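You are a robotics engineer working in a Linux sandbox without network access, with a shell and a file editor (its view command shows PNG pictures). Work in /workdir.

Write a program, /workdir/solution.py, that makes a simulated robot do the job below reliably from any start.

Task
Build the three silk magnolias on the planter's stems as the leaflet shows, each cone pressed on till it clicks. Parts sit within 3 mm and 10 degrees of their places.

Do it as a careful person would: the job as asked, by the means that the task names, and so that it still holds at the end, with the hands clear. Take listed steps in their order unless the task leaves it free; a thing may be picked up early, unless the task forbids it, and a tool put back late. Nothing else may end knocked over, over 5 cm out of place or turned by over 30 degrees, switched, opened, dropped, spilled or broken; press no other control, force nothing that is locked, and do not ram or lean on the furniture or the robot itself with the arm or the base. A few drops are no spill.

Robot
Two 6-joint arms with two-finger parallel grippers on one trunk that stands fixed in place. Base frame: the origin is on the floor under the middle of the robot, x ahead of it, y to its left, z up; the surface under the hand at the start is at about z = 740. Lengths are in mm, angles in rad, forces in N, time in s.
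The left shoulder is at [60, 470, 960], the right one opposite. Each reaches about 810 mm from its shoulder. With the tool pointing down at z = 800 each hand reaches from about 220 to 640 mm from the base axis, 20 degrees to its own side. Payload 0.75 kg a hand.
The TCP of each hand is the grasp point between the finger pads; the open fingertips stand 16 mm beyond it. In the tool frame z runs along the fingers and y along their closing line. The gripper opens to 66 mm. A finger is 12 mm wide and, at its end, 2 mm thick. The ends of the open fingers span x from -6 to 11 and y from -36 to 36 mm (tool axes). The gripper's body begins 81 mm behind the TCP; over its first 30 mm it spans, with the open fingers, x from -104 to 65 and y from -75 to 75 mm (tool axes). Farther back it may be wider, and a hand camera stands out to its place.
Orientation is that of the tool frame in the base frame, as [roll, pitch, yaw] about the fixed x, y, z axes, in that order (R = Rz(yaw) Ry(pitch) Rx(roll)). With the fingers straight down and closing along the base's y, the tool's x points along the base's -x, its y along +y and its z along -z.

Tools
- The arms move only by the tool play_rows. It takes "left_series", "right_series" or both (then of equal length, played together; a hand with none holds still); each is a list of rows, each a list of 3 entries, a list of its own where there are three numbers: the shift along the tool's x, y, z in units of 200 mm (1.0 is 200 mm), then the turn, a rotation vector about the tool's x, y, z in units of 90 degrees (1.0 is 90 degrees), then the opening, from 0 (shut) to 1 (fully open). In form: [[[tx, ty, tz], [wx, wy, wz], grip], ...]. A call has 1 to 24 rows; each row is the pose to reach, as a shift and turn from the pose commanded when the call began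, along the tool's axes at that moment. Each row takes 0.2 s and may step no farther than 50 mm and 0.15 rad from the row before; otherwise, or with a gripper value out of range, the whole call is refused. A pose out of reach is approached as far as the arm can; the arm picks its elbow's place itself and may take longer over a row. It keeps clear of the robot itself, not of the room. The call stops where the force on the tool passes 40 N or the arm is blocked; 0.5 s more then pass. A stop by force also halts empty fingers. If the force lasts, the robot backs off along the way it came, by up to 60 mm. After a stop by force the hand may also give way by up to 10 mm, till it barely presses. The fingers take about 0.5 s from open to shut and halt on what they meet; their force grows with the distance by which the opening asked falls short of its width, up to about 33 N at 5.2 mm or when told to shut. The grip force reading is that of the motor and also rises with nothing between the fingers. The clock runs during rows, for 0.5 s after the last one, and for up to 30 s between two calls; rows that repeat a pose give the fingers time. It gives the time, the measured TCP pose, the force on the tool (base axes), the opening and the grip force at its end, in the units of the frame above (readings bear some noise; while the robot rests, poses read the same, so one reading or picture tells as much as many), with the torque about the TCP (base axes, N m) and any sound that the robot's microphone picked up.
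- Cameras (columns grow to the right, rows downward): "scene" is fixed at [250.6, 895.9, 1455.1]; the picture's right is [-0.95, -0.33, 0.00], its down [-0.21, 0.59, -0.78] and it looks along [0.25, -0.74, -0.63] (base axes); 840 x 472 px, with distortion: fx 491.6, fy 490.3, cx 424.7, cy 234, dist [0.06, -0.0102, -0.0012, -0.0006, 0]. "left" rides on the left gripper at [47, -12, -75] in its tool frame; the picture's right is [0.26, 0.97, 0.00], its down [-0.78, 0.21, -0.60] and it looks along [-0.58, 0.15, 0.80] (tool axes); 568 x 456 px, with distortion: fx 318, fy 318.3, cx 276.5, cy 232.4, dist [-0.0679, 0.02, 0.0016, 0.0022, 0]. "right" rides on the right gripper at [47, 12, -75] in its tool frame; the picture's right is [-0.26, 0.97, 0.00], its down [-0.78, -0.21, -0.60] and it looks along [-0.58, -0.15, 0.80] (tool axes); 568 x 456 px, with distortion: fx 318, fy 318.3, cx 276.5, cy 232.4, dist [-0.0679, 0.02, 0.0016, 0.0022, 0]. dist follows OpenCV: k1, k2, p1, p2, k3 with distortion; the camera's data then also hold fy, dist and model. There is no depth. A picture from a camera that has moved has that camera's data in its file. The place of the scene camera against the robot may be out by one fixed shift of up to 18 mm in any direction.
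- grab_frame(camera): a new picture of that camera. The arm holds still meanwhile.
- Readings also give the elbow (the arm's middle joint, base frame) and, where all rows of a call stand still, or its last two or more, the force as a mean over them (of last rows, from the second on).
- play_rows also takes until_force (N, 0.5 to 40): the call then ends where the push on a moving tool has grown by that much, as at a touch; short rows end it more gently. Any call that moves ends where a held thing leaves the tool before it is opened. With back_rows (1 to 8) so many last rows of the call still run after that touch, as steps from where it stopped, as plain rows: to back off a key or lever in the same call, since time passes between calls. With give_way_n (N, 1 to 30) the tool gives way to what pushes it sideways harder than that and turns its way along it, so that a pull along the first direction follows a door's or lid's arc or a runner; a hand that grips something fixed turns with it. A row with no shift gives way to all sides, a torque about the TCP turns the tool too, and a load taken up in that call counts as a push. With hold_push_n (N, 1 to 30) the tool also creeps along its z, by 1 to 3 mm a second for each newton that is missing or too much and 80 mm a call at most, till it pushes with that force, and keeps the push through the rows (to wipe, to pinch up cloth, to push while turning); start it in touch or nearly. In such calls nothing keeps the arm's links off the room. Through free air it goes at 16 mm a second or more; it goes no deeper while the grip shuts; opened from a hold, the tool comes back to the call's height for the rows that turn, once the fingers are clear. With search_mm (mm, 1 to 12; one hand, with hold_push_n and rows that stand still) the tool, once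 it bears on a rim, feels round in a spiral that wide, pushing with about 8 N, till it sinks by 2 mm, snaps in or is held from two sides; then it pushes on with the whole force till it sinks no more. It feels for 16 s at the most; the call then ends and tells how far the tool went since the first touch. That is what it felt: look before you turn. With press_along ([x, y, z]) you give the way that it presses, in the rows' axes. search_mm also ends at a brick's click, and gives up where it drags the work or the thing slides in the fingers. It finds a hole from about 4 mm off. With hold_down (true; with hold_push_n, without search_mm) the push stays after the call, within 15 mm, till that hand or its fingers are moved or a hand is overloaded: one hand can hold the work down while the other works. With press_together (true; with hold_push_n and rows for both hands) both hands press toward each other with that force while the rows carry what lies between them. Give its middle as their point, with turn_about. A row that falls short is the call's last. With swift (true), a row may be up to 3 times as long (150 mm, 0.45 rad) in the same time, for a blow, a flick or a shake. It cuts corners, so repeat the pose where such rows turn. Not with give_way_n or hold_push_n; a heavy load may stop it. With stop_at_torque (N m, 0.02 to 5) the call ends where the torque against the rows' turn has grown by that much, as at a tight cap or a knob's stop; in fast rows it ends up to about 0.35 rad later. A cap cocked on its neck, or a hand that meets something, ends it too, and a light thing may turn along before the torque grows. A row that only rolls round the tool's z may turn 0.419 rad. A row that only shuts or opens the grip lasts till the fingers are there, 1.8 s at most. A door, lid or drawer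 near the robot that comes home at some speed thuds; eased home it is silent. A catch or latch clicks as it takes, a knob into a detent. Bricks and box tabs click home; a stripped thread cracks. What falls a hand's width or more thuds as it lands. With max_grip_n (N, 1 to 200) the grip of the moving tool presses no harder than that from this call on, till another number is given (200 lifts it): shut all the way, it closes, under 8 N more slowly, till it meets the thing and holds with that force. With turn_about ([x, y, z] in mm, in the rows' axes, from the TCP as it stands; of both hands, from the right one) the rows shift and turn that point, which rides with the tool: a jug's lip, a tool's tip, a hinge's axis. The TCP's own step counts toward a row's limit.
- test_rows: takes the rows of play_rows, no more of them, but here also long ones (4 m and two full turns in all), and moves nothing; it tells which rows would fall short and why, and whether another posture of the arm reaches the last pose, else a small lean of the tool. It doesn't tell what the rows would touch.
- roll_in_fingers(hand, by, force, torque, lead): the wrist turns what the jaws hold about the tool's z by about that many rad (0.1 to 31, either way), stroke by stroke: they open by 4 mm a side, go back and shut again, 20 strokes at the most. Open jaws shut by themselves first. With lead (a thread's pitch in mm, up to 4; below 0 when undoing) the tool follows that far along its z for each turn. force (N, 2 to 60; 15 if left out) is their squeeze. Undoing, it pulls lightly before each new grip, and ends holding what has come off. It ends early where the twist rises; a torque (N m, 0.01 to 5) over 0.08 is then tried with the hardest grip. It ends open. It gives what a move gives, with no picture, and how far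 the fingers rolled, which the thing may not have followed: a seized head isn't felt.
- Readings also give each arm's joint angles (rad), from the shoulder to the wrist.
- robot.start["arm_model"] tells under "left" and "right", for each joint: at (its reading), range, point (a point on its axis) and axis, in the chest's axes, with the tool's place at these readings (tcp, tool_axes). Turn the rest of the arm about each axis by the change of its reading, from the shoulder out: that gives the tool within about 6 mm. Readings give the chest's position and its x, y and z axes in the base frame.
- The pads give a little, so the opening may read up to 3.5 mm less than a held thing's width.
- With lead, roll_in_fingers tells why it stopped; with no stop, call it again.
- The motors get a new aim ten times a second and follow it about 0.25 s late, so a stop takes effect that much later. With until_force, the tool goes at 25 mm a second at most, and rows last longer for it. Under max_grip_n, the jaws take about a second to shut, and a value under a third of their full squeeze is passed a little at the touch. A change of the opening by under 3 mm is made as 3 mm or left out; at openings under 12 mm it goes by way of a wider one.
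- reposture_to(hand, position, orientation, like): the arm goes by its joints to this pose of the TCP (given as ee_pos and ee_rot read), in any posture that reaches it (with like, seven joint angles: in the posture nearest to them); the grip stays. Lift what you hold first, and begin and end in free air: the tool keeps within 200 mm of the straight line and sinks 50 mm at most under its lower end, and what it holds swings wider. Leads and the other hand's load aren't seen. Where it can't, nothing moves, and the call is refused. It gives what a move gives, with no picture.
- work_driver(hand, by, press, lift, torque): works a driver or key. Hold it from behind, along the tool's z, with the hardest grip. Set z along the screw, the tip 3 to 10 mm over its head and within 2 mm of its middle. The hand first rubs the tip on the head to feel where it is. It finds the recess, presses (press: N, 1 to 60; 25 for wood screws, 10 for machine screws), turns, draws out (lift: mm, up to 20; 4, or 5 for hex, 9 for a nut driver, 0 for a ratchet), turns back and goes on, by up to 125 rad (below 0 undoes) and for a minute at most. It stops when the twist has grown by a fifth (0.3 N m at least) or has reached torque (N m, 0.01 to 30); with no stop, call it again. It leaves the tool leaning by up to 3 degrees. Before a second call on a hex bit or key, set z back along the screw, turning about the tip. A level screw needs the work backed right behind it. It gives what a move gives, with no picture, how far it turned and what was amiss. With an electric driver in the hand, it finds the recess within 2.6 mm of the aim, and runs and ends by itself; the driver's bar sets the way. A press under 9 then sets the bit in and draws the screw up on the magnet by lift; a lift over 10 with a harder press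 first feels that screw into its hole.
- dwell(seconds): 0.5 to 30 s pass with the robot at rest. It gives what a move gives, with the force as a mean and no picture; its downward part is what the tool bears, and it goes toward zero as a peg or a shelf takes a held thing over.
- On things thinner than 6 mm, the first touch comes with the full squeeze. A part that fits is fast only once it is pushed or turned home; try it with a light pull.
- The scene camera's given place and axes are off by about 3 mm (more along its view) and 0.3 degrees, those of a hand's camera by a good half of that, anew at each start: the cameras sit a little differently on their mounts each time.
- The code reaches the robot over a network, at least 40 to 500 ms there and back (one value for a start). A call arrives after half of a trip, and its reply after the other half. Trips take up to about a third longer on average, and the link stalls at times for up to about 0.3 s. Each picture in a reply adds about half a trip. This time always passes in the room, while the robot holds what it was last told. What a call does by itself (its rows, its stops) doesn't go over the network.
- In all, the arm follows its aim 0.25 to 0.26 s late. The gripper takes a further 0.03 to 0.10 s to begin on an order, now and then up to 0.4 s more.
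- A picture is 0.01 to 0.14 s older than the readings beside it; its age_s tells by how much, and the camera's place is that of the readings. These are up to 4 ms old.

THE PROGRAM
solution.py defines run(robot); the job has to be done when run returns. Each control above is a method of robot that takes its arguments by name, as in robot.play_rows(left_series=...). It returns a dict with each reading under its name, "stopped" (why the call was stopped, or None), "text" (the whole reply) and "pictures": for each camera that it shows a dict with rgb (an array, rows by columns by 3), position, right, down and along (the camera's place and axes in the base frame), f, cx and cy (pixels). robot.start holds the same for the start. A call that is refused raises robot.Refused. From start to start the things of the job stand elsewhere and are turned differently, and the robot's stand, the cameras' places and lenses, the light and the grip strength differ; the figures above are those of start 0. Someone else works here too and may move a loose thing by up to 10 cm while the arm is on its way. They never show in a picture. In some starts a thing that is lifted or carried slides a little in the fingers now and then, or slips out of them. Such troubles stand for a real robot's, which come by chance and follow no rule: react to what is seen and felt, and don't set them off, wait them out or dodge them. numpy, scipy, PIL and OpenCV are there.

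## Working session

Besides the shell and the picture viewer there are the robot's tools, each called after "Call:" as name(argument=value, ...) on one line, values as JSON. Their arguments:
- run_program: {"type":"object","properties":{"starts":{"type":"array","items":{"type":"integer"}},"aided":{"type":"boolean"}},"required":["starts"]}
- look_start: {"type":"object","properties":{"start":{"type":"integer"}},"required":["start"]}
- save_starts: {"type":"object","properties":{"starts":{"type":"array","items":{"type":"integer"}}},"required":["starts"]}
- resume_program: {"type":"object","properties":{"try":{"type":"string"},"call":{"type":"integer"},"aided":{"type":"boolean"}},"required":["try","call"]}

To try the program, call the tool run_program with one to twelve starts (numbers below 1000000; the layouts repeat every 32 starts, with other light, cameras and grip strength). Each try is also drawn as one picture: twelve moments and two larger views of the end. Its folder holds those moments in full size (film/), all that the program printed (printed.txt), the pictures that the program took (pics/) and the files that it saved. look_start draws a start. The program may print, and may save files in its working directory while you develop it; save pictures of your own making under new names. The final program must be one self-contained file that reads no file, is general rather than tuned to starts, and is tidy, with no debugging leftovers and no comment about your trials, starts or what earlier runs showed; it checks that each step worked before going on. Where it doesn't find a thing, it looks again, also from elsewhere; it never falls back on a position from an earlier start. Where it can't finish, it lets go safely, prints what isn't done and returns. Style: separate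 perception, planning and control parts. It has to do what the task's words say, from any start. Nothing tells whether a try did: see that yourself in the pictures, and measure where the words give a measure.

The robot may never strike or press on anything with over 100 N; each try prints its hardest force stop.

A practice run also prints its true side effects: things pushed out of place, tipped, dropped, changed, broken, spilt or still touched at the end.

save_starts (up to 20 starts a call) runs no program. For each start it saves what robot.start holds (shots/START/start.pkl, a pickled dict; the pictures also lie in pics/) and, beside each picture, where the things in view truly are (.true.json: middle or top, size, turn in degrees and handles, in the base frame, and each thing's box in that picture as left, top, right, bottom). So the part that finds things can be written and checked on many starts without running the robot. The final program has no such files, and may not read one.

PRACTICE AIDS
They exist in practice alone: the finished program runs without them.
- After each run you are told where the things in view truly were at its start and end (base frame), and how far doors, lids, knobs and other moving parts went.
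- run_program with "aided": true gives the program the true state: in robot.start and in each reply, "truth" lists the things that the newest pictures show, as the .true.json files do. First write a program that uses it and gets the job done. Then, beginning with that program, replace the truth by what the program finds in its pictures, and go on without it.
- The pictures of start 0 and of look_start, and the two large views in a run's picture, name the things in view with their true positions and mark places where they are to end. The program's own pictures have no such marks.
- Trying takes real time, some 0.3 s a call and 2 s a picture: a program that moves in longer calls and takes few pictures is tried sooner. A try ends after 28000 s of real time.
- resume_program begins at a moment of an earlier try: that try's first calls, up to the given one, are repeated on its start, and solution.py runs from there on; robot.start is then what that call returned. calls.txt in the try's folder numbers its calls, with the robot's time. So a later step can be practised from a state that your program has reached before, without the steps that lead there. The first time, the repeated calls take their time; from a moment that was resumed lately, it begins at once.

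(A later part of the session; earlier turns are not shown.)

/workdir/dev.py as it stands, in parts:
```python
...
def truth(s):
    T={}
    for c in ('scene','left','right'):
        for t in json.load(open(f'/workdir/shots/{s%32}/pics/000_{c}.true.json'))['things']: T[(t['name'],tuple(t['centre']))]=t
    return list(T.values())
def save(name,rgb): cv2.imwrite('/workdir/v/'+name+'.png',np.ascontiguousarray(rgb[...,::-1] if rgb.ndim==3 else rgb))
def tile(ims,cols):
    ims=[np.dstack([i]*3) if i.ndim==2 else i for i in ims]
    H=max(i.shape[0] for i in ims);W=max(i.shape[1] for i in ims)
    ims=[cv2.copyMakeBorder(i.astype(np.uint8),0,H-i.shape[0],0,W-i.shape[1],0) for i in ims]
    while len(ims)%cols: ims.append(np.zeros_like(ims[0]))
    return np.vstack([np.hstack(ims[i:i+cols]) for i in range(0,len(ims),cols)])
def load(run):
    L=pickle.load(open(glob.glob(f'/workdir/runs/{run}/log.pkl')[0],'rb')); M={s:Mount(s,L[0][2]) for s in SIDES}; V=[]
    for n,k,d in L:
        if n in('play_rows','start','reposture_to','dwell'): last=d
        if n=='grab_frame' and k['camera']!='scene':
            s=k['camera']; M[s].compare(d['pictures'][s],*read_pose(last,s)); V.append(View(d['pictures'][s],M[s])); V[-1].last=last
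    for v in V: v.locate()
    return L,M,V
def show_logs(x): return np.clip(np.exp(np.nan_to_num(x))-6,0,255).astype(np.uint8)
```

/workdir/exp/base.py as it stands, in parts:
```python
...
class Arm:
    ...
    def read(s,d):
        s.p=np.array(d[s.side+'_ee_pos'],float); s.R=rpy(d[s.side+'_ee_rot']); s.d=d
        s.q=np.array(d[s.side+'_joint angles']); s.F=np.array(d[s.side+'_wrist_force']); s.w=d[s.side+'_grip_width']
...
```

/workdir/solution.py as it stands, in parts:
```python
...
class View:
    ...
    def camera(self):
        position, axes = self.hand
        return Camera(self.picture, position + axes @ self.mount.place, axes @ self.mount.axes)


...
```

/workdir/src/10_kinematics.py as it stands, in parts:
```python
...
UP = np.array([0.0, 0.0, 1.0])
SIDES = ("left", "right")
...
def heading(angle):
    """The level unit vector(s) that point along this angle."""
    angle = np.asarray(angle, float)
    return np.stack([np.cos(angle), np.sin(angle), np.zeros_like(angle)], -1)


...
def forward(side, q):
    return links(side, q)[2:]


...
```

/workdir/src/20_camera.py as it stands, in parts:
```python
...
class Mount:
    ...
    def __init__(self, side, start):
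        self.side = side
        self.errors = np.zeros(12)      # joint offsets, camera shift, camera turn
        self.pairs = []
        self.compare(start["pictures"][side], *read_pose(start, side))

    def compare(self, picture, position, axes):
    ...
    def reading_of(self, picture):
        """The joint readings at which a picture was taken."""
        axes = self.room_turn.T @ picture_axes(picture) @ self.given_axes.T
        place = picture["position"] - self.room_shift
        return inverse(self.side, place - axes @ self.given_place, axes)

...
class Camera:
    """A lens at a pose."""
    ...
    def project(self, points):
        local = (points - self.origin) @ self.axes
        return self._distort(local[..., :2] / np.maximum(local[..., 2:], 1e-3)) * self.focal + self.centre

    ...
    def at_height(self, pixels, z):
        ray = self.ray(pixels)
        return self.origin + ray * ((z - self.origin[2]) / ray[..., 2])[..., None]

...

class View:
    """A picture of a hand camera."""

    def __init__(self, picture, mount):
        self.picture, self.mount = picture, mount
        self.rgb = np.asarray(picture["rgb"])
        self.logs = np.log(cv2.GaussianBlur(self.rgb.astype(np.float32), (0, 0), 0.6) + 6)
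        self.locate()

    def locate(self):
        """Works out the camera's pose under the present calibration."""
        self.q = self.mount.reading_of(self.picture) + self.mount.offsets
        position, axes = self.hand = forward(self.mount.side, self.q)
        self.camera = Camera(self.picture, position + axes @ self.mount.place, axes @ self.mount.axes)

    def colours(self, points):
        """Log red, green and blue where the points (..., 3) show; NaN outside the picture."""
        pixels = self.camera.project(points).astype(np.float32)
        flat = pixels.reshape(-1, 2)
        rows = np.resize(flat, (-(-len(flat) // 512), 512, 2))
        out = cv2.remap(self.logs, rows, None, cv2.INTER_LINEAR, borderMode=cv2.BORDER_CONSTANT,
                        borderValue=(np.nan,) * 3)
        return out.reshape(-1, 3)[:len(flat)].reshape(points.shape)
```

View /workdir/v/m.png

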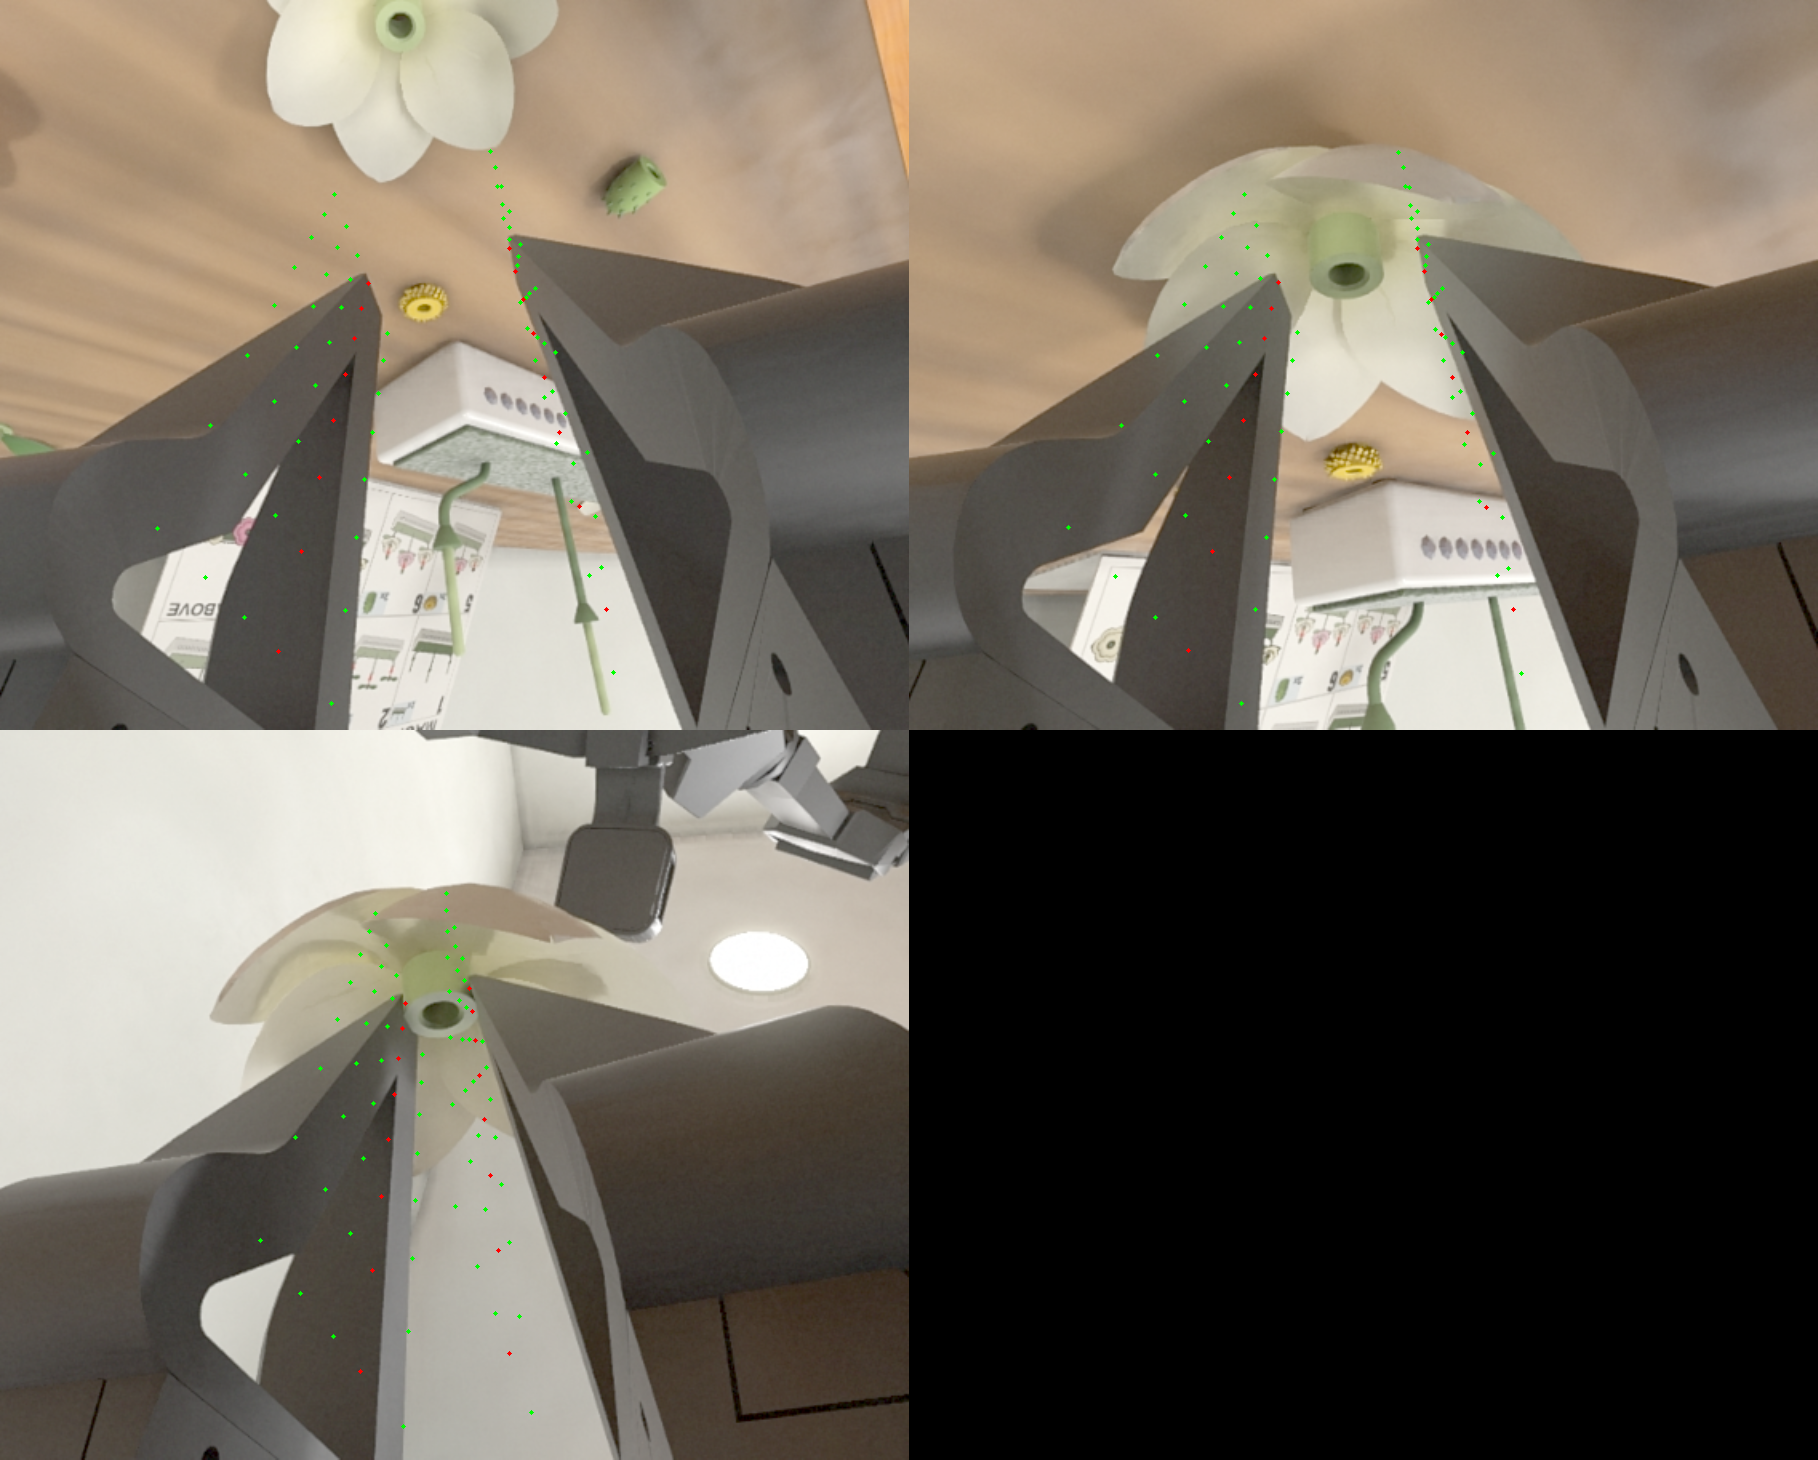

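```bash
cd /workdir; python3 - <<'E'
s=open('/workdir/src/20_camera.py').read()
s=s.replace('''        self.pairs = []
''','''        self.pairs = []
        self.cast = np.zeros(3)         # the camera's colour cast, as light, red and blue
''')
i=s.index('class View')
s=s[:i]+'''class View:
    """A picture of a hand camera."""

    # The corners of one finger in tool axes, with y counted from its inner face.
    FINGER = np.array([[7, 0, 16.5], [-6.5, 0, 16.5], [7, 3, 16.5], [-6.5, 0, -60], [26, 0, -36],
                       [36, 0, -52], [-6.5, 45, -55], [30, 34, -36], [38, 60, -45]])

    def __init__(self, picture, mount, opening):
        self.picture, self.mount = picture, mount
        self.image = cv2.GaussianBlur(np.asarray(picture["rgb"], np.float32), (0, 0), 0.6)
        self.locate()
        fingers = np.zeros(self.image.shape[:2], np.uint8)
        own = Camera(picture, mount.place, mount.axes)
        for sign in (1, -1):
            corners = own.project((self.FINGER + [0, opening / 2, 0]) * [1, sign, 1])
            cv2.fillConvexPoly(fingers, cv2.convexHull(corners.astype(np.int32)), 1)
        near = cv2.dilate(fingers, np.ones((21, 21), np.uint8)) > 0
        dark = near & (self.image.max(2) < 70) & (np.ptp(self.image, axis=2) < 14)
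        covered = cv2.erode(fingers, np.ones((9, 9), np.uint8)) | dark
        self.image[cv2.dilate(covered, np.ones((3, 3), np.uint8)) > 0] = np.nan

    def locate(self):
        """Works out the camera's pose under the present calibration."""
        self.q = self.mount.reading_of(self.picture) + self.mount.offsets
        position, axes = self.hand = forward(self.mount.side, self.q)
        self.camera = Camera(self.picture, position + axes @ self.mount.place, axes @ self.mount.axes)

    def rgb_at(self, pixels):
        """The colours at pixels (..., 2); NaN outside the picture and on the fingers."""
        flat = pixels.reshape(-1, 2).astype(np.float32)
        rows = np.resize(flat, (len(flat) // 256 + 1, 256, 2))
        out = cv2.remap(self.image, rows, None, cv2.INTER_LINEAR,
                        borderMode=cv2.BORDER_CONSTANT, borderValue=(np.nan,) * 3)
        return out.reshape(-1, 3)[:len(flat)].reshape(pixels.shape[:-1] + (3,))

    def tints(self, points):
        """Light, redness and blueness (three arrays) where points (..., 3) show."""
        return np.moveaxis(to_tints(self.rgb_at(self.camera.project(points))) - self.mount.cast, -1, 0)

    def facing(self, points):
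        """The distance to points and how steeply the camera looks down on them (0 to 1)."""
        line = self.camera.origin - points
        distance = np.linalg.norm(line, axis=-1)
        return distance, line[..., 2] / distance


def to_tints(rgb):
    logs = np.log(rgb + 6)
    return np.stack([logs[..., 1], logs[..., 0] - logs[..., 1], logs[..., 2] - logs[..., 1]], -1)


WOOD = np.array([0.29, -0.39])      # redness and blueness of the table under neutral light


def balance_colours(mount, views):
    """Takes the camera's colour cast from the table, the commonest colour in its pictures."""
    tints = np.concatenate([to_tints(view.image[::3, ::3]).reshape(-1, 3) for view in views])
    tints = tints[tints[:, 0] > 3.9, 1:]
    centre = WOOD
    for reach in (0.2, 0.14, 0.1, 0.07, 0.07):
        centre = np.median(tints[np.linalg.norm(tints - centre, axis=1) < reach], axis=0)
    mount.cast[1:] = centre - WOOD


def is_wood(tints):
    return (abs(tints[1] - WOOD[0]) < 0.11) & (abs(tints[2] - WOOD[1] + 0.02) < 0.17)


def is_green(tints):
    return (tints[1] < 0.04) & (tints[1] + tints[2] < -0.42)


def is_cream(tints):
    return (tints[1] < 0.17) & (tints[1] > -0.06) & (tints[2] > -0.5) & (tints[0] > 4.1)


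def is_pink(tints):
    return (tints[1] > 0.2) & (tints[2] > -0.14)


def is_yellow(tints):
    return (tints[1] > 0.08) & (tints[1] < 0.42) & (tints[2] < -0.68)


def circle(count):
    return heading(np.arange(count) * 2 * np.pi / count)


def level_grid(low, high, step, z):
    xs, ys = np.arange(low[0], high[0], step), np.arange(low[1], high[1], step)
    return np.stack(np.meshgrid(xs, ys, [z], indexing="ij"), -1)[:, :, 0]


def lathe(profile, count=20):
    """The points of a body of revolution about z, from (radius, height) pairs."""
    return np.concatenate([circle(count) * radius + UP * z for radius, z in profile])


@dataclass
class Outline:
    """A convex body to be matched with edges in pictures."""
    cloud: np.ndarray
    contrast: tuple = None          # weights on red, green, blue: higher inside; None for any edge
    shown: object = None            # (view, points) -> which of the points can be seen


def trace_outline(view, outline, reach, spacing):
    """Seeks edges across a body's outline.

    Returns how to blend the cloud's points into the places that were tried, the outline's
    normals there, the edges' offsets in pixels and their strengths (0 if none, NaN if hidden)."""
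    pixels = view.camera.project(outline.cloud)
    hull = cv2.convexHull(pixels.astype(np.float32), returnPoints=False)[:, 0]
    after = np.roll(hull, -1)
    sides = pixels[after] - pixels[hull]
    lengths = np.linalg.norm(sides, axis=1) + 1e-9
    ends = np.cumsum(lengths)
    count = int(np.clip(ends[-1] / spacing, 24, 160))
    along = (np.arange(count) + 0.5) * ends[-1] / count
    side = np.searchsorted(ends, along)
    share = 1 - (ends[side] - along) / lengths[side]
    blend = np.zeros((count, len(pixels)))
    blend[np.arange(count), hull[side]] += 1 - share
    blend[np.arange(count), after[side]] += share
    points = blend @ outline.cloud
    normals = (sides / lengths[:, None])[side] @ [[0, -1], [1, 0]]
    steps = np.arange(-reach - 1, reach + 1.01, 0.5)
    rgb = view.rgb_at(view.camera.project(points)[:, None] + normals[:, None] * steps[:, None])
    drop = rgb[:, :-2] - rgb[:, 2:]
    drop = np.linalg.norm(drop, axis=2) if outline.contrast is None else drop @ outline.contrast
    hidden = np.isnan(drop).any(1)
    if outline.shown is not None:
        hidden |= ~outline.shown(view, points)
    drop, steps = np.nan_to_num(drop), steps[1:-1]
    best = np.argmax(drop[:, 1:-1] * np.exp(-0.3 * (steps[1:-1] / reach) ** 2), axis=1) + 1
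    low, top, high = (drop[np.arange(count), best + k] for k in (-1, 0, 1))
    offsets = steps[best] + 0.25 * np.clip((low - high) / np.minimum(low + high - 2 * top, -1e-6), -1, 1)
    strengths = np.where((top >= low) & (top >= high), np.maximum(top, 0), 0)
    return blend, normals, offsets, np.where(hidden, np.nan, strengths)


@dataclass
class Fit:
    values: np.ndarray
    spread: np.ndarray      # the values' rough standard errors
    found: float            # how many of the places tried have an edge on the outline
    tried: int

    @property
    def share(self):
        return self.found / max(self.tried, 1)


def fit_outlines(views, model, guess, leeway, reaches=(3, 2, 2), spacing=3.0, edge=6.0):
    """Adjusts the values of model(values) -> [Outline] till the outlines lie on edges."""
    values, leeway = np.array(guess, float), np.array(leeway, float)
    for reach in reaches:
        outlines = model(values)
        nudged = [model(values + step) for step in np.diag(leeway * 1e-3)]
        slopes, offsets, strengths = [], [], []
        for view in views:
            for k, outline in enumerate(outlines):
                blend, normals, offset, strength = trace_outline(view, outline, reach, spacing)
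                clouds = np.array([outline.cloud] + [other[k].cloud for other in nudged])
                moved = (view.camera.project(blend @ clouds) * normals).sum(2)
                slopes.append((moved[1:] - moved[0]).T * 1e3)
                offsets.append(offset)
                strengths.append(strength)
        slopes, offsets, strengths = map(np.concatenate, (slopes, offsets, strengths))
        trust = np.nan_to_num(strengths ** 2 / (strengths ** 2 + edge ** 2))
        step = np.zeros(len(values))
        for tolerance in (reach / 2, reach / 4, 0.5, 0.5):
            weights = trust / (1 + ((offsets - slopes @ step) / tolerance) ** 2) ** 1.5
            normal = (slopes.T * weights) @ slopes + np.eye(len(values))
            step = np.linalg.solve(normal, (slopes.T * weights) @ offsets + (guess - values) / leeway)
        values = values + step * leeway
    on_edge = (abs(offsets - slopes @ step) < 1) & (strengths > edge)
    return Fit(values, np.sqrt(np.diag(np.linalg.inv(normal))) * leeway,
               on_edge.sum(), np.isfinite(strengths).sum())

'''
open('/workdir/src/20_camera.py','w').write(s)
E
cat > src/30_parts.py <<'E'

# =============================================================================
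# Perception: the parts
# =============================================================================

@dataclass(frozen=True)
class Kind:
    name: str
    radius: float       # of the whole part, seen from above
    height: float       # of the whole part as it lies on the table
    top: float          # the height of its hub, which is what it adds to a stem
    width: float        # between the fingers
    period: float       # the turn after which it looks the same (0: any turn)


LEAF = Kind("leaf pair", 59.0, 12.0, 12.0, 13.0, np.pi)
WIDE = Kind("wide petal ring", 55.0, 23.0, 12.0, 13.0, np.pi / 3)
NARROW = Kind("narrow petal ring", 41.0, 32.0, 12.0, 13.0, np.pi / 3)
STAMEN = Kind("stamen ring", 12.0, 10.0, 10.0, 22.0, 0.0)
CONE = Kind("cone", 13.0, 16.0, 8.0, 15.0, 2 * np.pi)
HOLE_RADIUS = 3.55


@dataclass(eq=False)
class Hole:
    """The hole in a part's hub, as one picture shows it."""
    view: View
    pixel: np.ndarray
    kind: Kind
    pink: bool

    def place(self, table):
        return self.view.camera.at_height(self.pixel, table + self.kind.top)


def fit_hole(view, centre, axes=np.eye(3)):
    """The middle of a hub's hole near `centre`, in the plane of the hub's top, or None."""
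    rim = circle(32)
    fit = fit_outlines([view], lambda v: [Outline(centre + (rim * v[2] + [v[0], v[1], 0]) @ axes.T, (0, -1, 0))],
                       [0, 0, HOLE_RADIUS], [3, 3, 1], reaches=(2.5, 2, 1.5), spacing=2.0)
    if fit.share < 0.7 or fit.tried < 18 or not 2.7 < fit.values[2] < 4.4:
        return None
    return centre + axes @ [fit.values[0], fit.values[1], 0]


def name_hub(view, centre):
    """Tells from the colours round a hole which part it belongs to: (kind, is it pink) or None."""
    def share(test, radius, rise):
        tints = view.tints(centre + circle(48) * radius + UP * rise)
        seen = np.isfinite(tints[0])
        return test(tints)[seen].mean() if seen.sum() >= 14 else np.nan

    if share(is_yellow, 5.5, 0) > 0.7:
        return (STAMEN, False) if share(is_yellow, 22, -10) < 0.3 else None
    if not share(lambda t: (t[1] < 0.13) & (t[2] < -0.24), 5.1, 0) > 0.6:
        return None
    for test, pink in ((is_pink, True), (is_cream, False)):
        if share(test, 22, -5) > 0.75:
            wide, narrow = share(test, 45, 2), share(test, 45, 20)
            if wide > 0.8:
                return WIDE, pink
            return (NARROW, pink) if narrow < 0.3 and wide < 0.6 else None
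    leafy = 0.08 < share(is_green, 38, -6) < 0.5 and share(is_wood, 22, -12) > 0.25
    return (LEAF, False) if leafy else None


def find_holes(view, table, low=(230, -520), high=(830, 620)):
    """All hub holes that a picture shows on the table between two corners."""
    grid = level_grid(low, high, 1.0, table + 11.5)
    light = cv2.GaussianBlur(view.tints(grid)[0], (5, 5), 0.7)
    ring = np.min([np.roll(light, step, (0, 1)) for step in np.round(circle(12)[:, :2] * 5.1).astype(int)], 0)
    depth = np.nan_to_num(ring - light)
    holes = []
    for centre in grid[(depth > 0.4) & (depth == ndimage.maximum_filter(depth, 7))]:
        distance, steepness = view.facing(centre)
        centre = fit_hole(view, centre) if distance < 540 and steepness > 0.66 else None
        named = None if centre is None else name_hub(view, centre)
        if named:
            holes.append(Hole(view, view.camera.project(centre), *named))
    return holes

E
python3 - <<'E'
s=open('/workdir/dev.py').read()
s=s.replace("View(d['pictures'][s],M[s])","View(d['pictures'][s],M[s],last[s+'_grip_width'])")
s=s.replace("    for v in V: v.locate()\n","    for v in V: v.locate()\n    for s in SIDES: balance_colours(M[s],[v for v in V if v.mount.side==s][:9])\n")
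open('/workdir/dev.py','w').write(s)
E
cat > t9.py <<'E'
exec(open('dev.py').read())
ims=[]
for run in ('012_start13','012_start0','012_start5','012_start19'):
  L,M,V=load(run); T=truth(int(run.split('start')[1])); P=np.array([t['centre'] for t in T]); n=0;bad=0;t0=time.time(); seen=np.zeros(len(T),int)
  for v in V[:9]+[v for v in V if v.mount.side=='right'][:9]:
    H=find_holes(v,740); im=np.nan_to_num(v.image,nan=128).astype(np.uint8).copy()
    for h in H:
        x=h.place(740); k=np.argmin(np.linalg.norm(P[:,:2]-x[:2],axis=1)); ok=T[k]['name']==h.kind.name; n+=1; seen[k]+=ok
        if not ok: bad+=1; print('bad',h.kind.name,x,T[k]['name'],P[k])
        cv2.circle(im,tuple(int(a) for a in h.pixel),10,(255,0,0),1); cv2.putText(im,h.kind.name[:4]+'P'*h.pink,tuple(int(a) for a in h.pixel+10),0,.6,(0,255,255),2)
    if run=='012_start0': ims.append(cv2.resize(im,None,fx=.55,fy=.55,interpolation=cv2.INTER_AREA))
  print(run,n,bad,time.time()-t0,M['left'].cast,M['right'].cast,seen)
save('m',tile(ims,6))
E
python3 t9.py
```

```text
012_start13 66 0 3.848306894302368 [ 0.    0.06 -0.05] [ 0.    0.01 -0.02] [0 4 4 6 2 9 3 8 8 4 5 8 5 0 0 0]
012_start0 71 0 3.2437148094177246 [ 0.   -0.01  0.05] [0.   0.01 0.01] [0 6 3 3 8 9 3 6 8 4 5 7 9 0 0 0]
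bad wide petal ring [ 808.94 -190.47  752.  ] leaf pair [ 597. -226.  746.]
bad wide petal ring [ 810.39 -129.61  752.  ] leaf pair [ 597. -226.  746.]
012_start5 75 2 3.6384079456329346 [ 0.   -0.01  0.02] [0.   0.01 0.01] [ 0  6  3  3  9 10  3  6  7  7  4  6  9  0  0  0]
bad wide petal ring [791.73  23.91 752.  ] leaf pair [609.  23. 746.]
012_start19 66 1 3.4668824672698975 [0.   0.01 0.  ] [ 0.    0.02 -0.03] [ 0  5  0  9  2 13  2  5 10  7  3  6  3  0  0  0]
```

View /workdir/v/m.png

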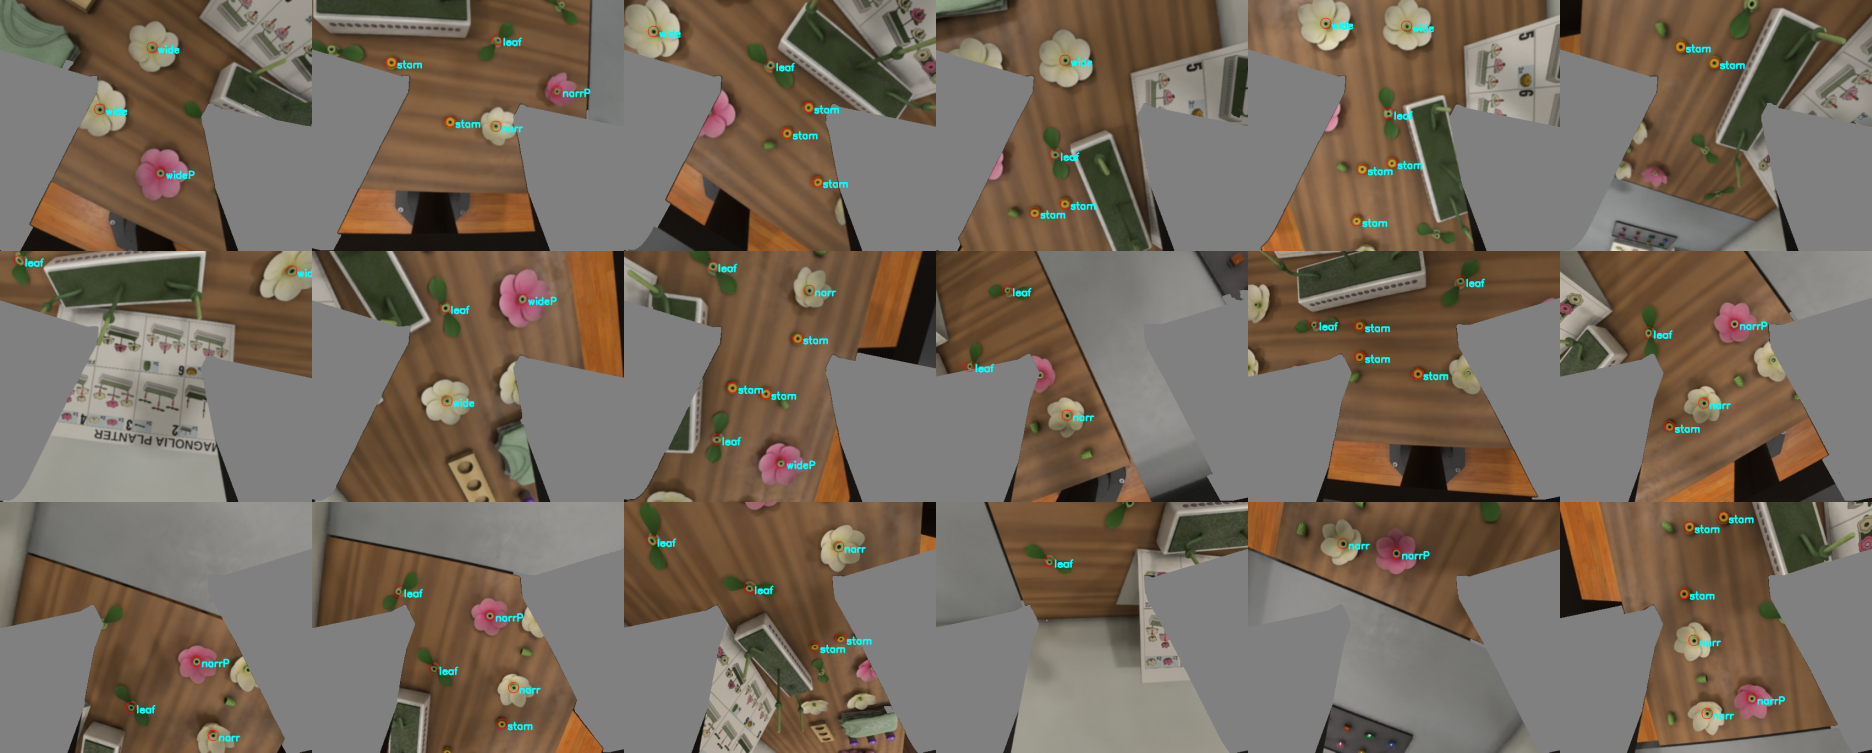

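```bash
cd /workdir && ls && cat build.py dev.py exp/rec.py && wc -l src/*
```

```text
build.py
cal27.py
dev.py
exp
kin_test.py
mm.py
mont.py
obs.pkl
obs7.pkl
pics
plot.py
runs
shots
solution.py
src
start0
stats.py
t.py
t10.py
t2.py
t3.py
t4.py
t5.py
t6.py
t7.py
t8.py
t9.py
v
import sys,glob
# usage: build.py [dev main files...]  -> solution.py
src=''.join(open(f).read() for f in sorted(glob.glob('/workdir/src/*.py')))
for f in sys.argv[1:]: src+='\n'+open(f).read()
open('/workdir/solution.py','w').write(src.rstrip()+'\n'); compile(src,'solution.py','exec')
import glob,pickle,json,sys,time
exec(''.join(open(f).read() for f in sorted(glob.glob('/workdir/src/*.py'))))
np.set_printoptions(precision=2,suppress=True,linewidth=200)
def start(s): return pickle.load(open(f'/workdir/shots/{s%32}/start.pkl','rb'))
def truth(s):
    T={}
    for c in ('scene','left','right'):
        for t in json.load(open(f'/workdir/shots/{s%32}/pics/000_{c}.true.json'))['things']: T[(t['name'],tuple(t['centre']))]=t
    return list(T.values())
def save(name,rgb): cv2.imwrite('/workdir/v/'+name+'.png',np.ascontiguousarray(rgb[...,::-1] if rgb.ndim==3 else rgb))
def tile(ims,cols):
    ims=[np.dstack([i]*3) if i.ndim==2 else i for i in ims]
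    H=max(i.shape[0] for i in ims);W=max(i.shape[1] for i in ims)
    ims=[cv2.copyMakeBorder(i.astype(np.uint8),0,H-i.shape[0],0,W-i.shape[1],0) for i in ims]
    while len(ims)%cols: ims.append(np.zeros_like(ims[0]))
    return np.vstack([np.hstack(ims[i:i+cols]) for i in range(0,len(ims),cols)])
def load(run):
    L=pickle.load(open(glob.glob(f'/workdir/runs/{run}/log.pkl')[0],'rb')); M={s:Mount(s,L[0][2]) for s in SIDES}; V=[]
    for n,k,d in L:
        if n in('play_rows','start','reposture_to','dwell'): last=d
        if n=='grab_frame' and k['camera']!='scene':
            s=k['camera']; M[s].compare(d['pictures'][s],*read_pose(last,s)); V.append(View(d['pictures'][s],M[s],last[s+'_grip_width'])); V[-1].last=last
    for v in V: v.locate()
    for s in SIDES: balance_colours(M[s],[v for v in V if v.mount.side==s][:9])
    return L,M,V
def show_logs(x): return np.clip(np.exp(np.nan_to_num(x))-6,0,255).astype(np.uint8)
import pickle as _pickle
np.set_printoptions(precision=2,suppress=True,linewidth=200)
class Rec:
    """dev only: logs every call"""
    def __init__(s,robot): s._r=robot; s.start=robot.start; s.Refused=robot.Refused; s.log=[('start',{},robot.start)]
    def __getattr__(s,name):
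        f=getattr(s._r,name)
        def g(**k):
            d=f(**k); s.log.append((name,k,d)); return d
        return g
    def dump(s): _pickle.dump(s.log,open('log.pkl','wb'))
def run(robot):
    r=Rec(robot)
    try: main(r)
    finally: r.dump()
   11 src/00_head.py
  131 src/10_kinematics.py
  275 src/20_camera.py
   81 src/30_parts.py
  147 src/60_arm.py
  645 total
```

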